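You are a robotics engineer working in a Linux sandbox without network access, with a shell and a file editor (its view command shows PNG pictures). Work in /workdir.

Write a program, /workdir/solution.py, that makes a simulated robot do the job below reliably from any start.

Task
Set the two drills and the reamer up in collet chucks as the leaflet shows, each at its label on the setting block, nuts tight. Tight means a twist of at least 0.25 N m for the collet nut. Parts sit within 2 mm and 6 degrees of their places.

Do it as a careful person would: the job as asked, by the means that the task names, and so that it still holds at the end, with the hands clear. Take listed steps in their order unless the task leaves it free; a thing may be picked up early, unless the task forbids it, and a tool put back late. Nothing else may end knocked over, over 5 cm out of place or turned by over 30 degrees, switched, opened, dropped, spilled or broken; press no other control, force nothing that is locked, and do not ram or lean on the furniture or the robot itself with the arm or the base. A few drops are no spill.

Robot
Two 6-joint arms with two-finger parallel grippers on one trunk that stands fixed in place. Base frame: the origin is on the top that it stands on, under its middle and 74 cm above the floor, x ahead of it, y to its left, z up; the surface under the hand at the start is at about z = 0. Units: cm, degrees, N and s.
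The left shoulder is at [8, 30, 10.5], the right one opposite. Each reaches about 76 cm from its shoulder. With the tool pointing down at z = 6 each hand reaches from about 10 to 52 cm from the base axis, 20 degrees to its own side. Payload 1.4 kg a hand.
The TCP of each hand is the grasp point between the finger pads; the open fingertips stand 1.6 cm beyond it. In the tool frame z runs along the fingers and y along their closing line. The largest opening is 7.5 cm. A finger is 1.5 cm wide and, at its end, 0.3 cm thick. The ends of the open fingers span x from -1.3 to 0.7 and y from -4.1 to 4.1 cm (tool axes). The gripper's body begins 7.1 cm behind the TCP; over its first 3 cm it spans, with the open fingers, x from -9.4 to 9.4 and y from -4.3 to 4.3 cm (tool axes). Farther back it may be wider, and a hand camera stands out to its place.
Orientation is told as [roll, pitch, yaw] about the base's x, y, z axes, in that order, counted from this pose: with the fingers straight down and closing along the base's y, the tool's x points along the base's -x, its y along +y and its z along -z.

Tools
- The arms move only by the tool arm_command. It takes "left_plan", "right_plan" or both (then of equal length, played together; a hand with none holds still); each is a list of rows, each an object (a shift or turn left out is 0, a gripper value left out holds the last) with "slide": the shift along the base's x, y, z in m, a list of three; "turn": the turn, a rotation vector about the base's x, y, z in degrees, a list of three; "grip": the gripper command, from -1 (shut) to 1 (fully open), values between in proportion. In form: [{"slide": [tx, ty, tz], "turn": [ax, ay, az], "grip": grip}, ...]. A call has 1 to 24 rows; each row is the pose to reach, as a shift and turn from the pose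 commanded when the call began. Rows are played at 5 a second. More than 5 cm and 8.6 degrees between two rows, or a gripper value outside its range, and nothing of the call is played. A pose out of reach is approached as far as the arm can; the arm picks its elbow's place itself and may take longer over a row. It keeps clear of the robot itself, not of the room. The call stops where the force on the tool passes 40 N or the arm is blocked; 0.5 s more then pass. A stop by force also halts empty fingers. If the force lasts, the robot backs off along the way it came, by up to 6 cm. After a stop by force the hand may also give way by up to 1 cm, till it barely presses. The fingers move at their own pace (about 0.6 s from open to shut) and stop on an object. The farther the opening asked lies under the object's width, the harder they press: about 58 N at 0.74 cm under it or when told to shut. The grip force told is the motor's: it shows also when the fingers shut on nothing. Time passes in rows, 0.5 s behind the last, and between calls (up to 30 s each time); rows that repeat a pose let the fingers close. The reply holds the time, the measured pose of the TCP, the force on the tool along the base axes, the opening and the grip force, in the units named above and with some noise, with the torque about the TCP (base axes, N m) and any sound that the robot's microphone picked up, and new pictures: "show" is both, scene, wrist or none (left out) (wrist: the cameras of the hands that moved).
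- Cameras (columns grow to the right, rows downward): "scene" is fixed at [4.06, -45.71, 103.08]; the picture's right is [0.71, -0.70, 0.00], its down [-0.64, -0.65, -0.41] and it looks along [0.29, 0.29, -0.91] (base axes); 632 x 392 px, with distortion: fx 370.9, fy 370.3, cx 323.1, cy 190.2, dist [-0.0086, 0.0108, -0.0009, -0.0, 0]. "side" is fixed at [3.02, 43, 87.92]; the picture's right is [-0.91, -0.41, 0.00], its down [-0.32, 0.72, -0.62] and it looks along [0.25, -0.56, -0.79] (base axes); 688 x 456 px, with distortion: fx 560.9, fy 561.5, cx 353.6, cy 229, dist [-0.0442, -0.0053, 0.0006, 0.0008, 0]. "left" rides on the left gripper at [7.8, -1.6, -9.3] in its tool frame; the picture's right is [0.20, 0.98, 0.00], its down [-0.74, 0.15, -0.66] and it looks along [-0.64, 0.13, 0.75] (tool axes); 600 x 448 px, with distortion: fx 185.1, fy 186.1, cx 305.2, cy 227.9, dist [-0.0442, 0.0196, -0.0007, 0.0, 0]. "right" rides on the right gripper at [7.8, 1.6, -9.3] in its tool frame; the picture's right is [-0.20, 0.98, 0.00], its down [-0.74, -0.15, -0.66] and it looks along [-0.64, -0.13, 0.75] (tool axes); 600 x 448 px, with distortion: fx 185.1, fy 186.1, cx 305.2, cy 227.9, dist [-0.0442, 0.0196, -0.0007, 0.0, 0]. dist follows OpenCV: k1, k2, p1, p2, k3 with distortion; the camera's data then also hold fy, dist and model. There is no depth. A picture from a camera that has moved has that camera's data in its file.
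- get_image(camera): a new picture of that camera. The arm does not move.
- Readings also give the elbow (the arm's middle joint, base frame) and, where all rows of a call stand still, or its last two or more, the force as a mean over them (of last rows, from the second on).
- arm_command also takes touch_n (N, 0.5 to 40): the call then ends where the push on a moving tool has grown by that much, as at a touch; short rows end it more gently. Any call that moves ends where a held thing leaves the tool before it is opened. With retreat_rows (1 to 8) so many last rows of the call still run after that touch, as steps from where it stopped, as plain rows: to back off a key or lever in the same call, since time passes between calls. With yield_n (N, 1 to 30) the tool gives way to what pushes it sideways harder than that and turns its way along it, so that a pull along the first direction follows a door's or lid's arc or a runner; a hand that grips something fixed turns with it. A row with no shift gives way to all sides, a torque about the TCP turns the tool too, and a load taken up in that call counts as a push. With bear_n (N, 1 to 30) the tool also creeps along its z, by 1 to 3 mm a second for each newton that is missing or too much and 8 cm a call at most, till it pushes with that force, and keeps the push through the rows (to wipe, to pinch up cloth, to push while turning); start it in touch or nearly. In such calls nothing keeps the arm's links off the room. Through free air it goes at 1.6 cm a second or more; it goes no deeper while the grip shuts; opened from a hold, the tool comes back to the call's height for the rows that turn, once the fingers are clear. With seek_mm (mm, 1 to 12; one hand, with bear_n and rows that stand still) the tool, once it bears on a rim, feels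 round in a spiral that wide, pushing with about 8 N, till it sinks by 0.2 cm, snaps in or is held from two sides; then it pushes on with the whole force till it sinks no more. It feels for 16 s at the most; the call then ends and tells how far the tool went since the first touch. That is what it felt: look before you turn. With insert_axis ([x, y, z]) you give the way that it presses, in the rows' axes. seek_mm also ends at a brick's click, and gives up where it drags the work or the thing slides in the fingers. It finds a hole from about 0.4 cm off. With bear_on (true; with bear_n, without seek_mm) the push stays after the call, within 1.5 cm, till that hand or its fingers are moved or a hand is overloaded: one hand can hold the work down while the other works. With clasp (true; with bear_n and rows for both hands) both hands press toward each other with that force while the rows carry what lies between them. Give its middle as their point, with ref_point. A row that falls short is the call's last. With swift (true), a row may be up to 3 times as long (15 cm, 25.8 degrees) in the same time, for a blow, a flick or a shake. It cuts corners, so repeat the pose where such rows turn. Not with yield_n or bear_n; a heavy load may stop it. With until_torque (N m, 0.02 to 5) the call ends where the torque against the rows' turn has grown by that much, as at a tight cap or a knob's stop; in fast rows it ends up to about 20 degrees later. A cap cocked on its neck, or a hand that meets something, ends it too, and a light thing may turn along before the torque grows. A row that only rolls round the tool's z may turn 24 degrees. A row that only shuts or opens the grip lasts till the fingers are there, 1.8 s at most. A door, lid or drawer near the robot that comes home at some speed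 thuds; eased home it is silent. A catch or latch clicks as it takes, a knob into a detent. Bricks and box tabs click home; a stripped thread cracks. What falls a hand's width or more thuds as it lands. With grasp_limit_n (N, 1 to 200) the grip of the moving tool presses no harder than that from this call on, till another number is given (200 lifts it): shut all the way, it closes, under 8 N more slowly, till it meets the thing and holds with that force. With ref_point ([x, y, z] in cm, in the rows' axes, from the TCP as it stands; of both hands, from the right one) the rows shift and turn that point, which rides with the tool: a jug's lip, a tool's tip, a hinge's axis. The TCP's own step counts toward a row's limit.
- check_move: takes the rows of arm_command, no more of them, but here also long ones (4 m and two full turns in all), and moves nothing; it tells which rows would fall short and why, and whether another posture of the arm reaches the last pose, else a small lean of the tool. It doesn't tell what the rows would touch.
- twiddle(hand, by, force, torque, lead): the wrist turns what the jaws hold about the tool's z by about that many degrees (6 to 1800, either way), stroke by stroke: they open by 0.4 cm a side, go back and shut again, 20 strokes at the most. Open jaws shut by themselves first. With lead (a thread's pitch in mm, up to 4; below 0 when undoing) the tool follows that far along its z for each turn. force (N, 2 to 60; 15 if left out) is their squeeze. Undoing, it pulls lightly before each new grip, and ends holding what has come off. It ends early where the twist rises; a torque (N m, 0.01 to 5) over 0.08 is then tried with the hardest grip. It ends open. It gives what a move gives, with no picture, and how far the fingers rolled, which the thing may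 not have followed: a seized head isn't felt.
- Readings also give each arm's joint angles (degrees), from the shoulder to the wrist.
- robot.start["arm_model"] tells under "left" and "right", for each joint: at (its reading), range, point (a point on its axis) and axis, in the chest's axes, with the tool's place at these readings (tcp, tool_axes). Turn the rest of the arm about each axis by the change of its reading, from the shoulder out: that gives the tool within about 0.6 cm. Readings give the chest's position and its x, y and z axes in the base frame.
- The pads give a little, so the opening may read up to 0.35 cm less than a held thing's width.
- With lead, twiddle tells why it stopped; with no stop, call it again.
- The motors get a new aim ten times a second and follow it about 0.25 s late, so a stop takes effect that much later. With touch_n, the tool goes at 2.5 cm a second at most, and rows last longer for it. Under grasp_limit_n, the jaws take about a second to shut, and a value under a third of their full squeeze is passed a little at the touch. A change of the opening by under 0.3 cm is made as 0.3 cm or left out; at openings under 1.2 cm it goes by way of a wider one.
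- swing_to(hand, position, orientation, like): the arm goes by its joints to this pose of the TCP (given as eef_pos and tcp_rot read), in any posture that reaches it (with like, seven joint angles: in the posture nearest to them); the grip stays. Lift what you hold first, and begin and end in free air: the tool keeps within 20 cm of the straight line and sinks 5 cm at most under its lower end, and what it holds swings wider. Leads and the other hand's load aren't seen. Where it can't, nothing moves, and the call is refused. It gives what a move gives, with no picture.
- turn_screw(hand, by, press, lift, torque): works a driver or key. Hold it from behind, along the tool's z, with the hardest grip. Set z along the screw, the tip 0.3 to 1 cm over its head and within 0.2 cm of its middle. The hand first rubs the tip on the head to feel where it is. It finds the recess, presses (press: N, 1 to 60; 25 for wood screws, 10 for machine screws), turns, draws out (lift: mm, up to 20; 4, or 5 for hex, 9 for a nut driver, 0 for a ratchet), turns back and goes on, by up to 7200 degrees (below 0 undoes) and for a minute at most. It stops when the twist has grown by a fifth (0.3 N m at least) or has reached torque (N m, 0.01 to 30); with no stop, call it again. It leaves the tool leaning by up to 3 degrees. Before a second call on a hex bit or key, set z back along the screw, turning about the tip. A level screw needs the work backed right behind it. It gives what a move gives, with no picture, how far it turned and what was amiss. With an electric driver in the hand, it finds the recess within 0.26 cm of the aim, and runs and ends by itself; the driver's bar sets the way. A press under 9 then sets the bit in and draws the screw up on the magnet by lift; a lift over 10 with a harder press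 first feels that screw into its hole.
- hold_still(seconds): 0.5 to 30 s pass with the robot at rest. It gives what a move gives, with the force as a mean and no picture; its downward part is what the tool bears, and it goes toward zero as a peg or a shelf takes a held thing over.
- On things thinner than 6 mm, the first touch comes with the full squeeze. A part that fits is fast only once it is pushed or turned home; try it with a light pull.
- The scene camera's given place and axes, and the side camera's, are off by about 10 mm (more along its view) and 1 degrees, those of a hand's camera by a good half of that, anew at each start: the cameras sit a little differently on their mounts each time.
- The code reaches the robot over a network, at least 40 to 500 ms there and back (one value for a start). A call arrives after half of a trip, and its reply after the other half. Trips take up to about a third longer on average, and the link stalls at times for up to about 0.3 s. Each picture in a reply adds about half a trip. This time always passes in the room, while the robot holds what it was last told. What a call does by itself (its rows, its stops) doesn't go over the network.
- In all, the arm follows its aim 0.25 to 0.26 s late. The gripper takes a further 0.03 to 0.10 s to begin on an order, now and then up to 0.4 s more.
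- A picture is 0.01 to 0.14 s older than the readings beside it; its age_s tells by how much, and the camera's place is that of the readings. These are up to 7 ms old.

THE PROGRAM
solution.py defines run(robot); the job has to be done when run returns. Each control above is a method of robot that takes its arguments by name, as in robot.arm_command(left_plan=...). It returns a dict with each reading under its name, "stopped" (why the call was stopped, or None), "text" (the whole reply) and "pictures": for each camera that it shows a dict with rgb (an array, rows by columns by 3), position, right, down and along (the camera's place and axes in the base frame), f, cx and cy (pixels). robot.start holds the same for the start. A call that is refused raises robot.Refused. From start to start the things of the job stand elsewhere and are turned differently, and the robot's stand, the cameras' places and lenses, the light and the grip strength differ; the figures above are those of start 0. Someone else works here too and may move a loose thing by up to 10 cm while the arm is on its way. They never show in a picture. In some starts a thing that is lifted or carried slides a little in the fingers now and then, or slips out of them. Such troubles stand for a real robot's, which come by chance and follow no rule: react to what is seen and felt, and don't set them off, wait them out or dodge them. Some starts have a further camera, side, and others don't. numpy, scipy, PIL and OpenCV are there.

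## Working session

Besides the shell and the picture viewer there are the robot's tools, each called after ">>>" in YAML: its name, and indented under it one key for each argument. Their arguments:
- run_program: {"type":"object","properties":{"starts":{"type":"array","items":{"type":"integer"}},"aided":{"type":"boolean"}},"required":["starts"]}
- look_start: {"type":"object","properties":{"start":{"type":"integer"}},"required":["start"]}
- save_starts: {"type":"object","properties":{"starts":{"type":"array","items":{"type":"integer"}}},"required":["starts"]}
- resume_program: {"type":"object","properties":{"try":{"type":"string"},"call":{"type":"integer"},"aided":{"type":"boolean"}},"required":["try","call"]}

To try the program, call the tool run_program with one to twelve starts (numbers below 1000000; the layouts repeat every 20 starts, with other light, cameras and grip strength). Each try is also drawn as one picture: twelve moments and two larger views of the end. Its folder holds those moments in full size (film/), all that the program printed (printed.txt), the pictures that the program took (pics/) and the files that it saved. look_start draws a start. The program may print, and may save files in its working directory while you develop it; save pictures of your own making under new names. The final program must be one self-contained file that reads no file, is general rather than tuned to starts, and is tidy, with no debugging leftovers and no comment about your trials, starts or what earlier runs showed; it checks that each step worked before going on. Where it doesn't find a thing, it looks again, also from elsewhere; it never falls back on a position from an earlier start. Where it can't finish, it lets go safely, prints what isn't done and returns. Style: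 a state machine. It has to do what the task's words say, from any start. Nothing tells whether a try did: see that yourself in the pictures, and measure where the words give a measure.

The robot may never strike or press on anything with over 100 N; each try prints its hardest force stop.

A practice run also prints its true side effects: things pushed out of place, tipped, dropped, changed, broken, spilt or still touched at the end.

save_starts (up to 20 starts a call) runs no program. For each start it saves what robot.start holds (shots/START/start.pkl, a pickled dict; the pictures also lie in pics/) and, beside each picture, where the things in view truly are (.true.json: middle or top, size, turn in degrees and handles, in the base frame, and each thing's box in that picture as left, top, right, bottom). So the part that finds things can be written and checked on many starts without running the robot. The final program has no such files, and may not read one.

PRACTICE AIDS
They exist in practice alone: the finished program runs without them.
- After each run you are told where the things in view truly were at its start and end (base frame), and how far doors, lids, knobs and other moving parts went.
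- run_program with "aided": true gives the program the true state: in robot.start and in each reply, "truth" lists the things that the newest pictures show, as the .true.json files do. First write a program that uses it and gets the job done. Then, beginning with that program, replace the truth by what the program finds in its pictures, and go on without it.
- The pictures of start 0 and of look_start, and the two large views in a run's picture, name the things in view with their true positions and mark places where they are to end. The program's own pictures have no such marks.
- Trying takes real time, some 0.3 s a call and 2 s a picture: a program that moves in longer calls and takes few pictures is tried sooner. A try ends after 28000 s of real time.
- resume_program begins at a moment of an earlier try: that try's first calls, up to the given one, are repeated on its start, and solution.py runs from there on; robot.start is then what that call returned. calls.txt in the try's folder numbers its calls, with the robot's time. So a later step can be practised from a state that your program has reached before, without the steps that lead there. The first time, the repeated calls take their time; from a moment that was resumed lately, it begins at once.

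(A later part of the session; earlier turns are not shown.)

```bash
cd /workdir && cat src/30_vision.py
```

```text
# ---------------------------------------------------------------- pictures

def grid(xs, ys, step, z=0.0):
    return np.stack(np.meshgrid(np.arange(xs[0], xs[1] + 1e-6, step), np.arange(ys[0], ys[1] + 1e-6, step), [z]), -1).reshape(-1, 3)


class View:
    """One picture with its lens; the colours are scaled by those of the bench top."""
    BENCH = vec(78, 95, 115)

    def __init__(self, camera, picture, posture):
        self.camera, self.posture, self.eye = camera, posture, camera.pose.p
        self.size = vec(*np.shape(picture['rgb'])[1::-1])
        self.focal = vec(picture['f'], picture.get('fy', picture['f']))
        self.middle = vec(picture['cx'], picture['cy'])
        self.dist = np.array(picture.get('dist', np.zeros(5)), float)
        self.image = np.asarray(picture['rgb'], np.float32)
        self.image *= (self.BENCH / self.bench_colour()).astype(np.float32)
        self.blurs = {0: self.image}

    def bench_colour(self):
        """The bluest wide patch of the bench in view; failing that, what this camera saw before."""
        points = self.camera.pose.local(grid((0, 56), (-66, 50), 1.0))
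        colours = sample(self.image, self.pixels(points[self.frames(points)])) + 1
        if len(colours) > 300:
            blueness = np.log(colours[:, 2] / colours[:, 0])
            top = np.percentile(blueness, 85)
            if self.camera.bench is None or top > np.log(self.camera.bench[2] / self.camera.bench[0]) - 0.1:
                self.camera.bench = np.median(colours[np.abs(blueness - top + 0.03) < 0.08], 0)
        return self.BENCH if self.camera.bench is None else self.camera.bench

    def tint_maps(self, shaded):
        """How well each pixel passes for each tint, from -1 to 1; where shaded, dark means darker."""
        red, green, blue = np.log((self.blurred(0.6) + 4) / (self.BENCH + 4).astype(np.float32)).transpose(2, 0, 1)
        light, warm = (red + green + blue) / 3, red - blue
        black, neutral = np.tanh((-0.9 - light) / 0.15), np.tanh((warm - 0.13) / 0.06)
        solid = np.maximum(np.tanh((np.abs(warm) - 0.15) / 0.06), black)
        dark = np.maximum(black, np.minimum(neutral, np.tanh((-0.3 * shaded - light) / (0.2 + 0.15 * shaded))))
        return np.stack([-solid, solid, solid, np.minimum(neutral, np.tanh((light - 0.05) / 0.15)), dark,
                         np.tanh((red - green - 0.3 * (green - blue) - 0.35) / 0.08), np.tanh((-warm - 0.13) / 0.06),
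                         np.tanh((green - blue - 0.47) / 0.1)])

    def blurred(self, sigma):
        if sigma not in self.blurs:
            self.blurs[sigma] = cv2.GaussianBlur(self.image, (0, 0), sigma)
        return self.blurs[sigma]

    def pixels(self, points):
        """Where points given in the camera's frame appear."""
        depth = np.maximum(points[..., 2], 0.01)
        x, y = np.clip(points[..., 0] / depth, -4, 4), np.clip(points[..., 1] / depth, -4, 4)
        k1, k2, p1, p2, k3 = self.dist
        r = x * x + y * y
        bent = np.minimum(r, 4.5)
        scale = 1 + bent * (k1 + bent * (k2 + bent * k3))
        return np.stack([x * scale + 2 * p1 * x * y + p2 * (r + 2 * x * x),
                         y * scale + p1 * (r + 2 * y * y) + 2 * p2 * x * y], -1) * self.focal + self.middle

    def frames(self, points, border=4):
        """Which points given in the camera's frame fall inside the picture."""
        uv = self.pixels(points)
        ahead = (points[..., 2] > 2) & (np.abs(points[..., :2]).max(-1) < 2 * points[..., 2])
        return ahead & (uv > border).all(-1) & (uv < self.size - 1 - border).all(-1)

    def ends(self):
        """Where the lines of sight through every fourth pixel meet the bench."""
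        pose = self.camera.pose
        rays = self.rays(grid((1.5, self.size[0]), (1.5, self.size[1]), 4)[:, :2]) @ pose.R.T
        return pose.p + rays * (pose.p[2] / np.maximum(-rays[:, 2], 0.1))[:, None]

    def spread(self, values, grow):
        """A picture of values that are given for every fourth pixel, with the high ones grown."""
        small = values.astype(np.float32).reshape(int((self.size[1] + 2.5) / 4), -1)
        return cv2.dilate(cv2.resize(small, tuple(self.size.astype(int))), np.ones((grow, grow)))

    def rays(self, uv):
        matrix = np.array([[self.focal[0], 0, self.middle[0]], [0, self.focal[1], self.middle[1]], [0, 0, 1]])
        flat = cv2.undistortPointsIter(np.asarray(uv, float).reshape(-1, 1, 2), matrix, self.dist,
                                       None, None, (3, 30, 1e-5))[:, 0]
        return np.c_[flat, np.ones(len(flat))]


def sample(image, uv):
    """The image's values at any array of pixel places."""
    flat = np.asarray(uv, np.float32).reshape(-1, 2)
    grid = np.resize(flat, (len(flat) // 1024 + 1, 1024, 2))
    values = cv2.remap(image, grid, None, cv2.INTER_LINEAR, borderMode=cv2.BORDER_REPLICATE)
    return values.reshape(-1, *image.shape[2:])[:len(flat)].reshape(uv.shape[:-1] + image.shape[2:])


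def contrast(step, change):
    """How well colour steps across edges agree with the expected change."""
    signed = np.maximum(np.einsum('...c,...c', step, change), 0)
    return np.where(change.any(-1), signed, np.sqrt(np.einsum('...c,...c', step, step)))


@dataclass
class Fit:
    """A shape laid over a picture."""
    pose: Pose                 # of the shape, in the camera's frame
    offset: np.ndarray         # from the expected pose, in units of its uncertainty
    information: np.ndarray    # what the edges tell about that offset
    support: float             # the share of its outline that lies on edges
    length: float              # of the outline in view, in pixels


def merit(fit):
    return fit.support - 0.004 * fit.offset @ fit.offset if fit else 0.0


class Aligner:
    """Fits a shape's outline to a picture, starting from an uncertain pose."""
    SWELL = 0.35

    def __init__(self, view, shape, pose, spread, hidden):
        self.view, self.shape, self.pose, self.spread, self.hidden = view, shape, pose, spread, hidden

    def placed(self, offset):
        return self.pose.nudged(self.spread @ offset)

    def seen_edges(self, pose):
        edges = self.shape.outline(pose.local(np.zeros(3)))
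        edges = edges[self.view.frames(pose @ edges[:, :3])]
        return edges[~self.hidden(pose, edges[:, :3])] if len(edges) else edges

    def project(self, pose, edges):
        """Pixels, outward normals, pixels per cm along the edge, and pixel motion per offset."""
        steps = np.concatenate([np.zeros((1, len(edges), 3)), edges[None, :, 3:6],
                                np.broadcast_to(np.eye(3)[:, None], (3, len(edges), 3))])
        uv = self.view.pixels(pose @ (edges[:, :3] + 0.01 * steps))
        along, slide = (uv[1] - uv[0]) * 100, (uv[2:] - uv[0]).transpose(1, 2, 0) * 100
        scale = np.linalg.norm(along, axis=1) + 1e-9
        normals = np.c_[-along[:, 1], along[:, 0]] / scale[:, None]
        motion = np.concatenate([slide, np.cross(edges[:, None, :3], slide)], 2) @ self.spread
        return uv[0], normals, scale, motion

    def search(self, edges, doubt, keep):
        """The most promising offsets, by sampling from coarse to fine."""
        edges = edges[::len(edges) // 130 + 1]
        uv, normals, _, motion = self.project(self.pose, edges)
        across = np.einsum('nk,nkj->nj', normals, motion)
        rng = np.random.default_rng(0)
        offsets = rng.standard_normal((int(np.clip(30 * doubt ** 2, 200, 2500)), 6)) * 1.3
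        offsets[0] = 0
        for blur in [b for b in (3, 2) if doubt > 2 * b] + [1.2, 1.2]:
            places = uv + np.einsum('nkj,sj->snk', motion, offsets)
            image = self.view.blurred(blur)
            step = contrast(sample(image, places + normals * blur) - sample(image, places - normals * blur),
                            edges[:, 6:])
            score = (step / (step + 10)).mean(1) - 0.003 * (offsets ** 2).sum(1)
            best = []
            for i in np.argsort(-score)[:300]:
                if all(np.abs(across @ (offsets[i] - other)).mean() > 0.6 * blur for other in best):
                    best.append(offsets[i])
                    if len(best) == 10:
                        break
            local = np.linalg.cholesky(np.linalg.inv(np.eye(6) + across.T @ across / len(uv) / (0.5 * blur) ** 2))
            offsets = np.vstack([best, np.repeat(best, 50, 0) + rng.standard_normal((50 * len(best), 6)) @ local.T])
        return best[:keep]

    def nearest_edges(self, uv, normals, change, sigma):
        """For each point the distance to the likeliest edge along its normal, and that edge's weight."""
        reach = int(max(5 * sigma, 5)) + 2
        steps = np.arange(-reach, reach + 1) * 0.5
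        places = uv[:, None] + steps[:, None] * normals[:, None]
        along = (normals[:, ::-1] * (1, -1))[:, None]
        profile = sample(self.view.image, np.stack([places - along, places, places + along])).mean(0)
        slope = contrast(profile[:, 2:] - profile[:, :-2], change[:, None])
        before, peak, after, steps = slope[:, :-2], slope[:, 1:-1], slope[:, 2:], steps[2:-2]
        score = ((peak >= before) & (peak > after)) * peak / (peak + 12) * np.exp(-0.5 * (steps / sigma) ** 2)
        at = np.arange(len(uv)), score.argmax(1)
        before, peak, after = before[at], peak[at], after[at]
        distance = steps[at[1]] + np.clip(0.25 * (before - after) / np.minimum(before - 2 * peak + after, -1e-6), -1, 1)
        return distance, (score[at] > 0) * peak ** 2 / (peak ** 2 + 40)

    def refine(self, offset, sigmas):
        """Pull the outline onto the edges. It may also swell as a whole, since blur shifts them."""
        edges = self.seen_edges(self.placed(offset))
        if len(edges) < 8:
            return None
        state = np.r_[offset, 0]
        for sigma in sigmas:
            pose = self.placed(state[:6])
            uv, normals, _, motion = self.project(pose, edges)
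            pixels_per_cm = np.median(self.view.focal[0] / (pose @ edges[:, :3])[:, 2])
            sigma = np.hypot(sigma, 0.05 * pixels_per_cm)
            distance, weight = self.nearest_edges(uv + normals * state[6] * self.SWELL, normals, edges[:, 6:], sigma)
            gaps = np.linalg.norm(np.diff(uv, axis=0), axis=1)
            span = np.minimum(np.minimum(np.r_[gaps, 6], np.r_[6, gaps]), 6) + 0.01
            weight = weight / (1 + (distance / (0.7 * sigma)) ** 2) ** 2
            trust = weight * span / max(12, span.sum() / 40) / 0.25 ** 2
            across = np.c_[np.einsum('nk,nkj->nj', normals, motion), np.full(len(uv), self.SWELL)]
            told = across.T @ (across * trust[:, None])
            state = state + np.linalg.solve(told + np.eye(7), across.T @ (trust * distance) - state)
        information = told[:6, :6] - np.outer(told[6, :6], told[6, :6]) / (told[6, 6] + 1)
        return Fit(self.placed(state[:6]), state[:6], information, (weight @ span) / span.sum(), span.sum())

    def run(self, tries=3):
        edges = self.seen_edges(self.pose)
        if len(edges) < 8:
            return None
        _, normals, _, motion = self.project(self.pose, edges)
        doubt = np.sqrt((np.einsum('nk,nkj->nj', normals, motion) ** 2).sum(1).mean())
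        starts = self.search(edges, doubt, tries) if doubt > 1.0 else [np.zeros(6)]
        fits = [self.refine(start, (2, 1.5, 1.2, 1, 1)) for start in starts]
        return max(filter(None, fits), key=merit, default=None)
```

```bash
cd /workdir && cat src/40_belief.py src/45_search.py
```

```text
# ---------------------------------------------------------------- what is believed about the cell

def spread_of(shift, turn):
    """Standard deviations of a pose: cm and degrees, one number or three each."""
    return np.r_[np.broadcast_to(shift, 3), np.broadcast_to(turn, 3) * DEG]


def doubt(shape, R, shift, turn, spin=0.0, pivot=None):
    """The spread of a shape's pose: along and about its carrier's axes, and about its own axis."""
    turns = np.c_[R.T * turn, Z * spin] * DEG
    turns[2] *= not shape.round
    return np.block([[R.T * shift, skew(shape.centre if pivot is None else pivot) @ turns], [np.zeros((3, 3)), turns]])


class Filter:
    """One Kalman filter over the errors of the arms, the cameras and every thing's pose."""

    def __init__(self):
        self.covariance = np.zeros((0, 0))
        self.members = []

    def enrol(self, member, deviations):
        start = len(self.covariance)
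        member.slot = slice(start, start + len(deviations))
        self.covariance = np.pad(self.covariance, (0, len(deviations)))
        self.members.append(member)
        self.reset(member.slot, deviations)

    def reset(self, slot, deviations, kept=0.0):
        self.covariance[slot] *= kept
        self.covariance[:, slot] *= kept
        self.loosen(slot, np.asarray(deviations) * np.sqrt(1 - kept * kept))

    def loosen(self, slot, deviations):
        deviations = np.diag(deviations) if np.ndim(deviations) == 1 else deviations
        self.covariance[slot, slot] += deviations @ deviations.T

    @contextmanager
    def supposing(self):
        """Whatever is taken in meanwhile is forgotten afterwards."""
        covariance, states = self.covariance.copy(), [dict(vars(member)) for member in self.members]
        yield
        self.covariance = covariance
        for member, state in zip(self.members, states):
            vars(member).update(state)

    def blank(self):
        return np.zeros((6, len(self.covariance)))

    def spread(self, jacobian):
        return np.linalg.cholesky(jacobian @ self.covariance @ jacobian.T + np.diag([1e-6] * 3 + [1e-8] * 3))

    def absorb(self, jacobian, spread, fit):
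        gain = np.linalg.solve(spread, jacobian @ self.covariance).T
        self.covariance -= gain @ (np.eye(6) - np.linalg.inv(np.eye(6) + fit.information)) @ gain.T
        self.correct(gain @ fit.offset)

    def observe(self, row, surprise, deviation):
        """Take in one measured number, which depends on the errors as the row tells."""
        gain = self.covariance @ row / (row @ self.covariance @ row + deviation ** 2)
        self.covariance -= np.outer(gain, row @ self.covariance)
        self.correct(gain * surprise)

    def correct(self, correction):
        for member in self.members:
            member.correct(correction[member.slot])


class Thing:
    """A rigid thing, placed in the base frame or carried by an arm."""

    def __init__(self, kalman, name, shape, placement, deviations, carrier=None):
        self.kalman, self.name, self.shape = kalman, name, shape
        self.placement, self.carrier = placement, carrier
        kalman.enrol(self, deviations)

    @property
    def pose(self):
        return self.carrier.pose @ self.placement if self.carrier else self.placement

    @property
    def centre(self):
        return self.pose @ self.shape.centre

    def put(self, placement, deviations, carrier=None):
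        self.placement, self.carrier = placement, carrier
        self.kalman.reset(self.slot, deviations)

    def correct(self, twist):
        self.placement = self.placement.nudged(twist)

    def jacobian(self):
        matrix = self.carrier.jacobian() if self.carrier else self.kalman.blank()
        matrix[:, self.slot] = self.pose.twists()
        return matrix


class Camera(Thing):
    def __init__(self, kalman, name, placement, deviations, carrier=None):
        super().__init__(kalman, name, None, placement, deviations, carrier)
        self.bench = None


class Linkage:
    """Where a hand truly is, given its joint readings: a shifted foot, offsets, sag and play."""
    SAG = vec(0, 0.3, 0, -0.35, -0.3, -0.08)
    SAG_FREE = vec(0, 0, 100, 70, 90, 0)
    PLAY = vec(0.13, 0.1, 0.1, 0.14, 0.14, 0.16)

    def __init__(self, kalman, side):
        self.kalman, self.side = kalman, side
        self.errors = np.r_[np.zeros(12), self.SAG, np.zeros(6)]
        self.q = self.pose = None
        kalman.enrol(self, np.r_[spread_of((0.7, 0.5, 0.25), (0.4, 0.7, 0.3)),
                                 0.7, 0.7, 0.7, 1.6, 1.6, 1.6, np.full(6, 0.15), self.PLAY])

    def solve(self, q):
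        e = self.errors
        tool, places, axes = chain(self.side, q + e[6:12] + e[12:18] * (q - self.SAG_FREE) * DEG + e[18:])
        base = Pose(foot(self.side) + e[:3], rotation(e[3:6])) @ Pose(-foot(self.side))
        return base @ tool, base @ places, axes @ base.R.T

    def move_to(self, q, play=None):
        if self.q is not None and np.abs(q - self.q).max() > 0.05:
            kept = 0.8 * np.exp(-np.abs(q - self.q).max() / 20)
            self.kalman.reset(slice(self.slot.stop - 6, self.slot.stop), self.PLAY, kept)
            play = self.errors[18:] * kept if play is None else play
        if play is not None:
            self.errors = np.r_[self.errors[:18], play]
        self.q = q
        self.correct(0)

    def correct(self, step):
        self.errors = self.errors + step
        self.pose, self.places, self.axes = self.solve(self.q)

    def jacobian(self):
        joints = np.vstack([np.cross(self.places, self.axes).T, self.axes.T]) * DEG
        matrix = self.kalman.blank()
        matrix[:, self.slot] = np.hstack([Pose(foot(self.side)).twists(), joints,
                                          joints * (self.q - self.SAG_FREE) * DEG, joints])
        return matrix

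    def joints_for(self, tool):
        """The joint readings at which the hand truly has this pose, or None."""
        e = self.errors
        base = Pose(foot(self.side) + e[:3], rotation(e[3:6])) @ Pose(-foot(self.side))
        q = joints_for(self.side, base.inverse @ tool)
        if q is None:
            return None
        return q - e[6:12] - e[12:18] * (q - e[6:12] - self.SAG_FREE) * DEG - e[18:]


# ---------------------------------------------------------------- searching pictures for things

@dataclass
class Rest:
    """A way of lying on the bench, and a spot on the thing that gives it away."""
    pose: Pose
    yaws: range
    anchor: np.ndarray
    tint: int
    spot: float
    most: int


ON_SIDE = about(X, 90)
RESTS = {BLOCK: [Rest(Pose(), range(0, 360, 4), vec(-3.02, -3.94, BLOCK_TOP), BLUE, 0.35, 30)],
         CHUCK_STAND: [Rest(Pose(), range(0, 180, 9), vec(0, 0, 4.6), LIGHT, 2.8, 500)],
         TOOL_STAND: [Rest(Pose(), range(0, 360, 12), vec(0, 0, 2.5), LIGHT, 4.0, 400)],
         LEAFLET: [Rest(Pose(), range(-150, -20, 6), vec(0, -8.2, 3), LIGHT, 1.0, 900)],
         NUT: [Rest(Pose(), range(1), vec(0, 0, 2.4), DARK, 1.4, 1000),
               Rest(Pose(2.03 * Z, ON_SIDE), range(0, 360, 30), vec(0, 0, 1.2), DARK, 0.9, 300),
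               Rest(Pose(NUT_HEIGHT * Z, about(X, 180)), range(1), vec(0, 0, 0), DARK, 1.7, 300)],
         CHUCK: [Rest(Pose(0.3 * Z), range(0, 180, 60), vec(0, 0, 5), DARK, 1.9, 500),
                 Rest(Pose(2.3 * Z, ON_SIDE), range(0, 360, 24), vec(0, 0, 4.8), DARK, 1.0, 400),
                 Rest(Pose(0.85 * Z, about(X, 70)), range(0, 360, 24), vec(0, 0, 4.8), DARK, 1.0, 150),
                 Rest(Pose(9 * Z, about(X, 180)), range(0, 180, 60), vec(0, 0, 4), DARK, 1.7, 200)]}
RESTS.update({collet: [Rest(Pose(0.1 * Z), range(1), vec(0, 0, 3.5), colour, 0.8, 200),
                       Rest(Pose(0.87 * Z, about(X, 81.5)), range(0, 360, 20), vec(0, 0, 3.0), colour, 0.4, 60),
                       Rest(Pose(3.5 * Z, about(X, 180)), range(1), vec(0, 0, 2.9), colour, 1.0, 100)]
              for collet, colour in zip(COLLETS, COLOURS)})
RESTS.update({tool: [Rest(Pose(radius * Z, ON_SIDE), range(0, 180, 6), vec(0, 0, 5), tint, 0.15, 400),
                     Rest(Pose(), range(1), vec(0, 0, 5), tint, 0.15, 400)]
              for tool, radius, tint in zip(TOOLS, TOOL_RADII, (YELLOW, DARK, SOLID))})
BOXES = (BLOCK, CHUCK_STAND, TOOL_STAND)


def at_rest(shape, pose):
    """Whether a shape lies or stands on the bare bench."""
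    return abs((pose @ shape.corners)[:, 2].min()) < 0.3 and any(
        abs(pose.axis[2] - rest.pose.axis[2]) < 0.03 for rest in RESTS[shape])


class Sight:
    """A picture prepared for searching: known things and the arms tell nothing, plain boxes are background."""

    def __init__(self, cell, view, but=()):
        self.view, self.pose = view, view.camera.pose
        eye, ends = self.pose.p, view.ends()
        things = [thing for thing in cell.things if thing not in but]
        boxes = [thing for thing in things if thing.shape in BOXES]
        shares, masked = np.ones(len(ends)), cell.hidden(view.camera, ends, [*but, *boxes])
        for thing in things:
            for solid in thing.shape.solids if thing in boxes else ():
                shares = np.minimum(shares, solid.entry(thing.pose.local(eye), thing.pose.local(ends), 0))
            for solid in thing.shape.marks:
                masked |= solid.hides(thing.pose.local(eye), thing.pose.local(ends), 0.1)
        on_box = view.spread(shares < 1, 3)
        maps = view.tint_maps(on_box)
        told = np.repeat(1 - view.spread(masked, 5)[None], len(maps), 0)
        told[:, [0, -1]] = told[:, :, [0, -1]] = 0
        maps[CLEAR] += on_box * (-maps[DARK] - maps[CLEAR])
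        told[[SOLID, SHINY, LIGHT]] *= 1 - on_box
        heights = view.spread((1 - shares) * eye[2], 3)
        told[CLEAR] *= cv2.morphologyEx(heights, cv2.MORPH_GRADIENT, np.ones((3, 3))) < 0.02
        heights = np.broadcast_to(np.minimum(heights / 10, 1), told.shape)
        self.atlas = (np.stack([maps * told, told, heights], -1) * 127 + 127.5).astype(np.uint8)
        self.atlas = self.atlas.reshape(-1, *self.atlas.shape[2:])

    def shows(self, points):
        return self.view.frames(self.pose.local(points), -40)

    def pixels(self, places, offsets):
        points = self.pose.local(places).astype(np.float32)[:, None] + (offsets @ self.pose.R).astype(np.float32)
        return np.clip(self.view.pixels(points), 0, self.view.size - 1)

    def read(self, places, offsets, tints):
        """Agreement with the tints, and how much is told, at the offsets from each place."""
        uv = self.pixels(places, offsets)
        uv[..., 1] += tints * self.view.size[1]
        values = sample(self.atlas, uv) / np.float32(127) - 1
        sharpness = np.minimum(self.view.focal[0] / np.linalg.norm(places - self.pose.p, axis=1) / 6, 1)
        in_front = np.maximum(places[:, 2:] + offsets[:, 2], 0) > values[..., 2] * 10 - 0.7
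        return values[..., :2] * (sharpness[:, None] * in_front)[..., None]


def likeness(sights, shape, R, places):
    """From -1 to 1: how well the colours of a shape, turned by R, fit the pictures at each of the places."""
    tints = shape.skin[:, 6]
    shine = np.where(tints == SHINY, np.clip(2 * shape.skin[:, 3:6] @ R[2], 0, 1), 1)
    groups = np.c_[tints != CLEAR, tints == CLEAR, tints == RESTS[shape][0].tint] * shine[:, None]
    sums = np.zeros((len(places), 2, 3))
    for sight in sights:
        near = sight.shows(places + R @ shape.centre)
        if near.any():
            ways = (sight.pose.p - places[near]) @ R - shape.centre
            weight = shape.shown[(ways @ SIGHT_LINES.T).argmax(1)]
            values = sight.read(places[near], shape.skin[:, :3] @ R.T, tints) * weight[..., None]
            sums[near] += values.transpose(0, 2, 1) @ groups / (weight @ groups + 0.1)[:, None]
    body, around, telltale = (sums[:, 0] / (sums[:, 1] + 0.25)).T
    return body - 0.4 * np.maximum(body - around, 0) - 0.6 * np.maximum(body - telltale, 0)


def crispness(sight, shape, R, places):
    """How well the outline of a shape, turned by R, lies on a picture's edges at each of some places close together."""
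    middle = places.mean(0)[None]
    eye = (sight.pose.p - middle[0]) @ R
    edges = shape.outline(eye)
    edges = edges[~np.any([solid.hides(eye, edges[:, :3], -0.07) for solid in shape.solids], 0)]
    offsets = edges[:, :3] @ R.T
    along = (sight.pixels(middle, offsets + 0.1 * edges[:, 3:6] @ R.T) - sight.pixels(middle, offsets))[0]
    normals = along[:, ::-1] * (-1.8, 1.8) / (np.linalg.norm(along, axis=1, keepdims=True) + 1e-6)
    uv, image = sight.pixels(places, offsets), sight.view.blurred(1.2)
    step = contrast(sample(image, uv + normals) - sample(image, uv - normals), edges[:, 6:])
    told = sight.read(places, offsets, np.full(len(edges), CLEAR))[..., 1]
    return ((step / (step + 10) - 0.3) * told).sum(1) / (len(edges) + 1)


def agreement(sights, shape, R, places):
    edges = np.mean([crispness(sight, shape, R, places) for sight in sights], 0)
    return 2 * edges + likeness(sights, shape, R, places) / 2


def fluting(cell, view, tool):
    """Evidence that a tool's flutes are at the end where they are believed to be: the shank looks as the middle."""
    pose, camera = tool.pose, view.camera
    across = unit(cross(Z, pose.local(camera.pose.p))) * tool.shape.corners[:, 0].max()
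    along, aside = np.meshgrid(np.linspace(0, TOOL_LENGTH, 106), np.linspace(-0.75, 0.75, 7))
    points = pose @ (np.outer(along, Z) + np.outer(aside, across))
    seen = (view.frames(camera.pose.local(points)) & ~cell.hidden(camera, points, [tool])).reshape(7, -1).all(0)
    ends = np.flatnonzero((seen & seen[::-1])[10:31]) + 10
    if len(ends) < 8 or not seen[47:59].all():
        return 0.0
    strip = np.log(sample(view.image, view.pixels(camera.pose.local(points))).sum(-1) + 30).reshape(7, -1)
    grooves = np.diff(cv2.GaussianBlur(strip, (9, 1), 2), 2, axis=0)
    twists = strip - cv2.GaussianBlur(strip, (21, 1), 5)
    return sum(weight * np.log((np.abs(odd[:, -1 - ends]).mean() + 0.004) / (np.abs(odd[:, ends]).mean() + 0.004))
               for weight, odd in ((1, grooves - grooves[:, 47:59].mean(1, keepdims=True)), (0.5, twists)))


def patches(sights, places, radius, tint):
    """From -1 to 1: how well a level ring at each of the places shows one tint."""
    sums = np.zeros((len(places), 2))
    for sight in sights:
        near = sight.shows(places)
        if near.any():
            sums[near] += sight.read(places[near], ring(radius, 0, 8)[:, :3], np.full(8, tint)).mean(1)
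    return sums[:, 0] / (sums[:, 1] + 0.25)


def polish(sights, shape, pose, turn):
    """Climb to the best place and heading nearby."""
    for scale in (0.6, 0.3, 0.15):
        shifts, best = grid((-1, 1), (-1, 1), 1) * scale, (-2, pose)
        for degrees in (0, -turn * scale, turn * scale) if turn else (0,):
            turned = pose.turned(about(Z, degrees), pose @ shape.centre)
            scores = likeness(sights, shape, turned.R, turned.p + shifts)
            if scores.max() > best[0]:
                best = scores.max(), turned.shifted(shifts[scores.argmax()])
        score, pose = best
    return score, pose


def search(sights, shape, places, count=1):
    """The likeliest poses of a shape resting at any of the places on the bench, with their scores."""
    found = []
    for rest in RESTS[shape]:
        anchors = places + Z * (rest.pose @ rest.anchor)[2]
        scores = patches(sights, anchors, rest.spot, rest.tint)
        anchors, scores = anchors[scores > -0.5], scores[scores > -0.5]
        if not len(anchors):
            continue
        if shape.reach < 8:
            scores -= np.maximum(patches(sights, anchors, 4.5, rest.tint) + 0.3, 0)
        anchors = anchors[np.argsort(-scores)[:rest.most]]
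        turns = [about(Z, yaw) @ rest.pose.R for yaw in rest.yaws]
        scores = np.array([likeness(sights, shape, R, anchors - R @ rest.anchor) for R in turns])
        best, scores = scores.argmax(0), scores.max(0)
        for _ in range(2 * count + 2):
            i = scores.argmax()
            if scores[i] < 0.05:
                break
            pose = Pose(anchors[i] - turns[best[i]] @ rest.anchor, turns[best[i]])
            found.append(polish(sights, shape, pose, rest.yaws.step if len(turns) > 1 else 0))
            scores[np.linalg.norm(anchors - anchors[i], axis=1) < 0.3 * shape.reach + 0.8] = -1
    chosen = []
    for score, pose in sorted(found, key=lambda item: -item[0]):
        if all(norm((pose @ shape.centre - other @ shape.centre)[:2]) > 3.9 for _, other in chosen):
            chosen.append((score, pose))
    return chosen[:count]
```

```bash
cd /workdir && cat src/50_cell.py src/60_paths.py
```

```text
# ---------------------------------------------------------------- the robot in its cell

class Setback(Exception):
    """A step did not go as it should."""


def camera_pose(picture):
    axes = np.array([picture['right'], picture['down'], picture['along']], float).T
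    left, _, right = np.linalg.svd(axes)
    return Pose(picture['position'], left @ right)


def link_balls(tool, places):
    """Centres of balls that cover an arm's links, from the shoulder to the gripper's body."""
    stops = [*places[1:5], tool @ vec(-4.4, 0, -11)]
    return np.vstack([np.linspace(a, b, n, endpoint=False) for a, b, n in zip(stops, stops[1:], (7, 7, 2, 2))])


def near_rays(eye, points, centres, radius):
    """Which lines of sight pass within a radius of any of the centres."""
    sights, centres = points - eye, np.atleast_2d(centres) - eye
    lengths = (sights ** 2).sum(1)[:, None]
    dots = sights @ centres.T
    share = np.clip(dots / lengths, 0, 1)
    return ((centres ** 2).sum(1) - 2 * share * dots + share ** 2 * lengths < radius ** 2).any(1)


class Arm:
    """One arm: its readings, where its hand truly is, and its commands in true poses."""
    LINK_RADIUS = 4.6

    def __init__(self, cell, name):
        self.cell, self.name, self.side = cell, name, SIDES[name]
        self.linkage = Linkage(cell.kalman, self.side)
        self.hand = Thing(cell.kalman, 'hand', HandShape(self.side), Pose(), np.zeros(6), self.linkage)
        self.read(cell.robot.start)
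        mount = self.reading.inverse @ camera_pose(cell.robot.start['pictures'][name])
        self.camera = Camera(cell.kalman, name, mount, spread_of((0.45, 0.45, 0.6), 0.45), self.linkage)
        self.aim, self.held = self.reading, None

    @property
    def pose(self):
        return self.linkage.pose

    @property
    def width(self):
        return self.hand.shape.width

    @property
    def balls(self):
        return link_balls(self.pose, self.linkage.places)

    def read(self, reply):
        roll, pitch, yaw = reply[self.name + '_tcp_rot']
        self.reading = Pose(reply[self.name + '_eef_pos'], about(Z, yaw) @ about(Y, pitch) @ about(X, roll) @ DOWN)
        self.hand.shape.width = reply[self.name + '_width']
        self.force = np.array(reply.get(self.name + '_mean force', reply[self.name + '_contact_force']), float)
        self.torque = np.array(reply[self.name + '_wrist_torque'], float)
        q = joints_for(self.side, self.reading)
        self.linkage.move_to(np.delete(reply[self.name + '_joint angles'], 2) if q is None else q)

    def play(self, postures, opening=None, gain=1.0, show='none', **options):
        """Run through joint postures, one a row, making up for this share of the arm's present lag."""
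        aims = [chain(self.side, q)[0] for q in postures]
        while aims:
            base, rows = self.aim.toward(self.reading, gain), []
            count = int(max(np.divide(base.gap(aims[0]), (4.5, 8)))) + 1
            aims = [base.toward(aims[0], (i + 1) / count) for i in range(count)] + aims[1:]
            while aims and len(rows) < 24:
                self.aim = aims.pop(0)
                rows.append({'slide': ((self.aim.p - base.p) / 100).tolist(),
                             'turn': (rotation_vector(self.aim.R @ base.R.T) / DEG).tolist()})
                if opening is not None:
                    rows[-1]['grip'] = float(np.clip(opening / 3.75 - 1, -1, 1))
            reply = self.cell.take(self.cell.robot.arm_command(
                **{self.name + '_plan': rows}, show='none' if aims else show, **options))
            if reply['stopped']:
                self.aim, aims = self.reading, []
        if self.held and not self.held.hold.fits(self.width):
            raise Setback(f'the {self.held.name} has slipped out of the fingers')
        return reply

    def postures(self, poses):
        postures = [self.linkage.joints_for(pose) for pose in poses]
        if any(slack(q) < -1 for q in postures):
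            raise Setback(f'the {self.name} arm cannot reach along its way')
        return postures

    def glide(self, goal, step=2.5, rests=2, **options):
        """Go straight to a pose."""
        distance, degrees = self.pose.gap(goal)
        count = int(max(distance / step, degrees / 6)) + 1
        poses = [self.pose.toward(goal, (i + 1) / count) for i in range(count)]
        return self.play(self.postures(poses + [goal] * rests), **options)

    def grip(self, opening, **options):
        return self.play([self.linkage.q] * 3, opening, **options)


class Cell:
    """The robot, the things around it, and all that is known about where they are."""

    def __init__(self, robot):
        self.robot, self.kalman, self.things = robot, Filter(), []
        self.arms = [Arm(self, name) for name in SIDES]
        self.left, self.right = self.arms
        self.cameras = {arm.name: arm.camera for arm in self.arms}
        for name, picture in robot.start['pictures'].items():
            if name not in self.cameras:
                self.cameras[name] = Camera(self.kalman, name, camera_pose(picture), spread_of((0.9, 0.9, 1.3), 0.7))
        self.add('stand', ROBOT_STAND, Pose(), np.zeros(6))
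        self.views = {}
        self.take(robot.start)

    def take(self, reply):
        for arm in self.arms:
            if arm.name + '_eef_pos' in reply:
                arm.read(reply)
        self.views = {name: View(self.cameras[name], picture, self.posture)
                      for name, picture in (reply.get('pictures') or {}).items()}
        return reply

    def picture(self, name):
        if name not in self.views:
            self.take(self.robot.get_image(camera=name))
        return self.views[name]

    @property
    def posture(self):
        return [(arm.linkage.q, arm.linkage.errors[18:].copy(), arm.width) for arm in self.arms]

    def recall(self, views):
        """Go through earlier pictures, each with the arms as they stood for it."""
        now = self.posture
        for view in [*views, None]:
            for arm, (q, play, width) in zip(self.arms, view.posture if view else now):
                arm.linkage.move_to(q, play)
                arm.hand.shape.width = width
            if view:
                yield view

    def add(self, name, shape, pose, deviations):
        self.things.append(Thing(self.kalman, name, shape, pose, deviations))
        return self.things[-1]

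    def hidden(self, camera, points, but=()):
        """Which points of the base frame the camera cannot see for hands, arms and things."""
        eye, hidden = camera.pose.p, np.zeros(len(points), bool)
        for arm in self.arms:
            own = camera is arm.camera
            if not own:
                hidden |= near_rays(eye, points, [*arm.balls, arm.camera.pose.p], Arm.LINK_RADIUS + 1)
            near = near_rays(eye, points, arm.pose @ vec(-4, 0, -8), 15)
            if arm.hand not in but and near.any():
                hidden[near] |= arm.hand.shape.hides(arm.pose.local(eye), arm.pose.local(points[near]),
                                                     0.12 if own else 1.5)
        return hidden | self.behind_things(eye, points, but)

    def behind_things(self, eye, points, but=()):
        hidden = np.zeros(len(points), bool)
        for thing in self.things:
            if thing not in but:
                pose = thing.pose
                near = near_rays(eye, points, pose @ thing.shape.centre, thing.shape.reach)
                for solid in thing.shape.solids if near.any() else ():
                    hidden[near] |= solid.hides(pose.local(eye), pose.local(points[near]), -0.03)
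        return hidden

    def align(self, view, thing):
        """Lay a thing's outline over a picture. Gives the fit and the means to accept it."""
        camera = view.camera
        jacobian = np.linalg.solve(thing.pose.twists(), thing.jacobian() - camera.jacobian())
        spread = self.kalman.spread(jacobian)

        def hidden(pose, points):
            covered = self.hidden(camera, camera.pose @ pose @ points, [thing])
            for solid in thing.shape.solids:
                covered |= solid.hides(pose.local(np.zeros(3)), points, -0.07)
            return covered

        fit = Aligner(view, thing.shape, camera.pose.inverse @ thing.pose, spread, hidden).run()
        return fit, lambda: self.kalman.absorb(jacobian, spread, fit)

    def measure(self, view, thing, least=0.5):
        """Improve the belief by a thing's look in a picture; None if it is not seen there."""
        fit, accept = self.align(view, thing)
        if fit is None or fit.support < least or fit.length < 25:
            return None
        accept()
        return fit

    def track(self, view, thing, leeway, least, spins=(0,)):
        """Measure a thing that may have moved by about the leeway and turned by one of the spins."""
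        steady = thing.placement, self.kalman.covariance.copy()
        options = [(max(merit(self.align(view, thing)[0]) + 0.08, least), *steady)]
        self.kalman.loosen(thing.slot, leeway)
        for spin in spins:
            thing.placement = steady[0] @ Pose(R=about(Z, spin))
            options.append((merit(self.align(view, thing)[0]), thing.placement, self.kalman.covariance))
        _, thing.placement, self.kalman.covariance = max(options, key=lambda option: option[0])
        return self.measure(view, thing, least)


# ---------------------------------------------------------------- moving without touching

def facing_out(side, heading, radius, height, tilt=0.0, roll=0.0):
    """A tool pose at a bearing and distance from an arm's foot, leaning outward by so much."""
    R = about(Z, heading)
    return Pose(foot(side) + R @ vec(radius, 0, height), R @ about(Y, -tilt) @ about(Z, roll) @ DOWN)


def backed(tool, distance):
    return tool.shifted(-tool.axis * distance)


class Room:
    """What one arm has to keep clear of, as a cloud of points."""

    def __init__(self, arm, but=(), alone=False):
        self.arm, self.load = arm, arm.held
        other, = (each for each in arm.cell.arms if each is not arm)
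        clouds = [thing.pose @ thing.shape.cloud for thing in arm.cell.things
                  if thing not in but and thing is not arm.held]
        balls = np.vstack([other.balls, other.pose @ other.hand.shape.BALLS])[:0 if alone else None]
        self.points = np.vstack([balls, *clouds])
        self.radii = np.where(np.arange(len(self.points)) < len(balls), Arm.LINK_RADIUS + 2, 0)
        self.tree = cKDTree(self.points)

    def hand_gap(self, tool, width):
        """Least distance from the gripper to anything; the fingertips may come closer to the bench."""
        shape = self.arm.hand.shape
        near = self.tree.query_ball_point(tool @ vec(-1, 0, -8), 17)
        gaps = shape.gaps(tool.local(self.points[near]), width) - self.radii[near]
        tips, rest = (tool.p[2] + (corners @ tool.R[2]).min() for corners in shape.extremes(width))
        return min(gaps.min(initial=5), 3 * tips, rest)

    def load_gap(self, shape, pose):
        near = self.tree.query_ball_point(pose @ shape.centre, shape.reach + 4)
        points = pose.local(self.points[near])
        gaps = np.min([solid.distance(points) for solid in shape.solids], 0) - self.radii[near]
        return min(gaps.min(initial=5), (shape.corners @ pose.R[2]).min() + pose.p[2])

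    def link_gap(self, tool, places):
        balls = link_balls(tool, places)[5:]
        distance, nearest = self.tree.query(balls)
        return min((distance - self.radii[nearest]).min(), balls[:, 2].min()) - Arm.LINK_RADIUS + 1

    def own_gap(self, tool, places, width):
        """Least distance from the gripper to its own arm's foot and upper arm."""
        corners = tool @ np.vstack(self.arm.hand.shape.extremes(width))
        return min(off_line(corners, places[0], places[0] + 8 * Z) - 6.2, off_line(corners, *places[1:3]) - 3.8)

    def gap(self, q, width):
        tool, places, _ = self.arm.linkage.solve(q)
        load = self.load_gap(self.load.shape, tool @ self.load.placement) if self.load else 5
        return min(self.hand_gap(tool, width), self.link_gap(tool, places), self.own_gap(tool, places, width), load)

    def sweep(self, a, b):
        """Postures from one to another, a row apart."""
        poses = [chain(self.arm.side, a + (b - a) * share)[0] for share in np.linspace(0, 1, 7)]
        gaps = np.array([p.gap(q) for p, q in zip(poses, poses[1:])]).max(0) * 6
        count = int(max(gaps[0] / 3.6, gaps[1] / 7.0, np.abs(b - a).max() / 9)) + 1
        return [a + (b - a) * (i + 1) / count for i in range(count)]

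    def route(self, goal, width, growth, floor):
        """Postures that lead to a goal, with room and height that grow so fast away from both ends; or None."""
        start, rng = self.arm.linkage.q, np.random.default_rng(1)
        ends = [(chain(self.arm.side, q)[0], self.gap(q, width)) for q in (start, goal)]
        known = {}

        def roomy(q):
            tool = chain(self.arm.side, q)[0]
            grown = [growth * max(tool.gap(end) @ vec(1, 0.15) - 3, 0) - 0.25 for end, _ in ends]
            need = min(2.2, *(gap + more for (_, gap), more in zip(ends, grown)))
            height = min(floor, *(end.p[2] + 2 * more for (end, _), more in zip(ends, grown)))
            return slack(q) > -1 and tool.p[2] >= height and self.gap(q, width) >= need

        def free(a, b):
            key = (*a, *b)
            if key not in known:
                rows = np.array([a, *self.sweep(a, b)])
                known[key] = all(map(roomy, rows[1:])) and all(map(roomy, (rows[1:] + rows[:-1]) / 2))
            return known[key]

        def raised(q):
            tool = chain(self.arm.side, q)[0]
            backed = [joints_for(self.arm.side, tool.shifted(way * 4)) for way in (Z, -tool.axis)]
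            return [q] + [np.clip(q + vec(0, -lift, 0, 0, 0, 0), JOINT_MIN + 3, None) for lift in (7, 15, 28)] + \
                [each for each in backed if slack(each) > 0] + [vec(q[0], -25, 100, 70, 90, q[5])]

        ways = [[start, a, b, goal] for a in raised(start) for b in raised(goal)]
        ways.sort(key=lambda way: sum(np.linalg.norm((a - b) * (1, 1.5, 1, 0.5, 0.4, 0.3)) for a, b in zip(way, way[1:])))
        for _ in range(60):
            a, b = (raised(q)[rng.integers(4)] + rng.normal(0, 1, 6) * (10, 8, 10, 10, 15, 25) for q in (start, goal))
            ways.append([start, a, vec(a[0], -25, 100, 70, 90, a[5]), vec(b[0], -25, 100, 70, 90, b[5]), b, goal])
        for way in ways:
            legs = [(a, b) for a, b in zip(way, way[1:]) if np.abs(a - b).max() > 1e-6]
            if all(slack(q) > -1 for q in way[1:]) and all(free(a, b) for a, b in legs):
                return [q for a, b in legs for q in self.sweep(a, b)] or [goal]
        return None


def travel(arm, goal, opening=None, **options):
    """Take the hand through free air to a pose."""
    q = arm.linkage.joints_for(goal)
    demands = ((0.2, 0), (0.05, 0)) if arm.held else ((0.2, 13.5), (0.2, 0), (0.05, 0))
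    routes = (Room(arm).route(q, max(arm.width, opening or 0), *demand) for demand in demands if slack(q) > -1)
    rows = next(filter(None, routes), None)
    if rows is None:
        raise Setback(f'no free way for the {arm.name} arm')
    before = [arm.linkage.q, *rows][-2]
    reply = arm.play([*rows[:-1], before + (q - before) * 0.7, q, q], opening, **options)
    if reply['stopped']:
        raise Setback(f'the {arm.name} arm was stopped on its way: {reply["stopped"]}')


def withdraw(arm, least, **options):
    """Back the hand off along its fingers until it could open wide, as far as the arm can."""
    room, goal = Room(arm, alone=True), arm.pose
    for distance in np.arange(0.5, 8.1, 0.5):
        further = backed(arm.pose, distance)
        if slack(arm.linkage.joints_for(further)) < 1 or distance > least and room.hand_gap(goal, 7.5) > 1.2:
            break
        goal = further
    arm.glide(goal, 1.5, **options)


def park(arm):
    goal = facing_out(arm.side, arm.side * 70, 19, 19, 8)
    if arm.pose.gap(goal)[0] > 3:
        travel(arm, goal, 7.5)
```

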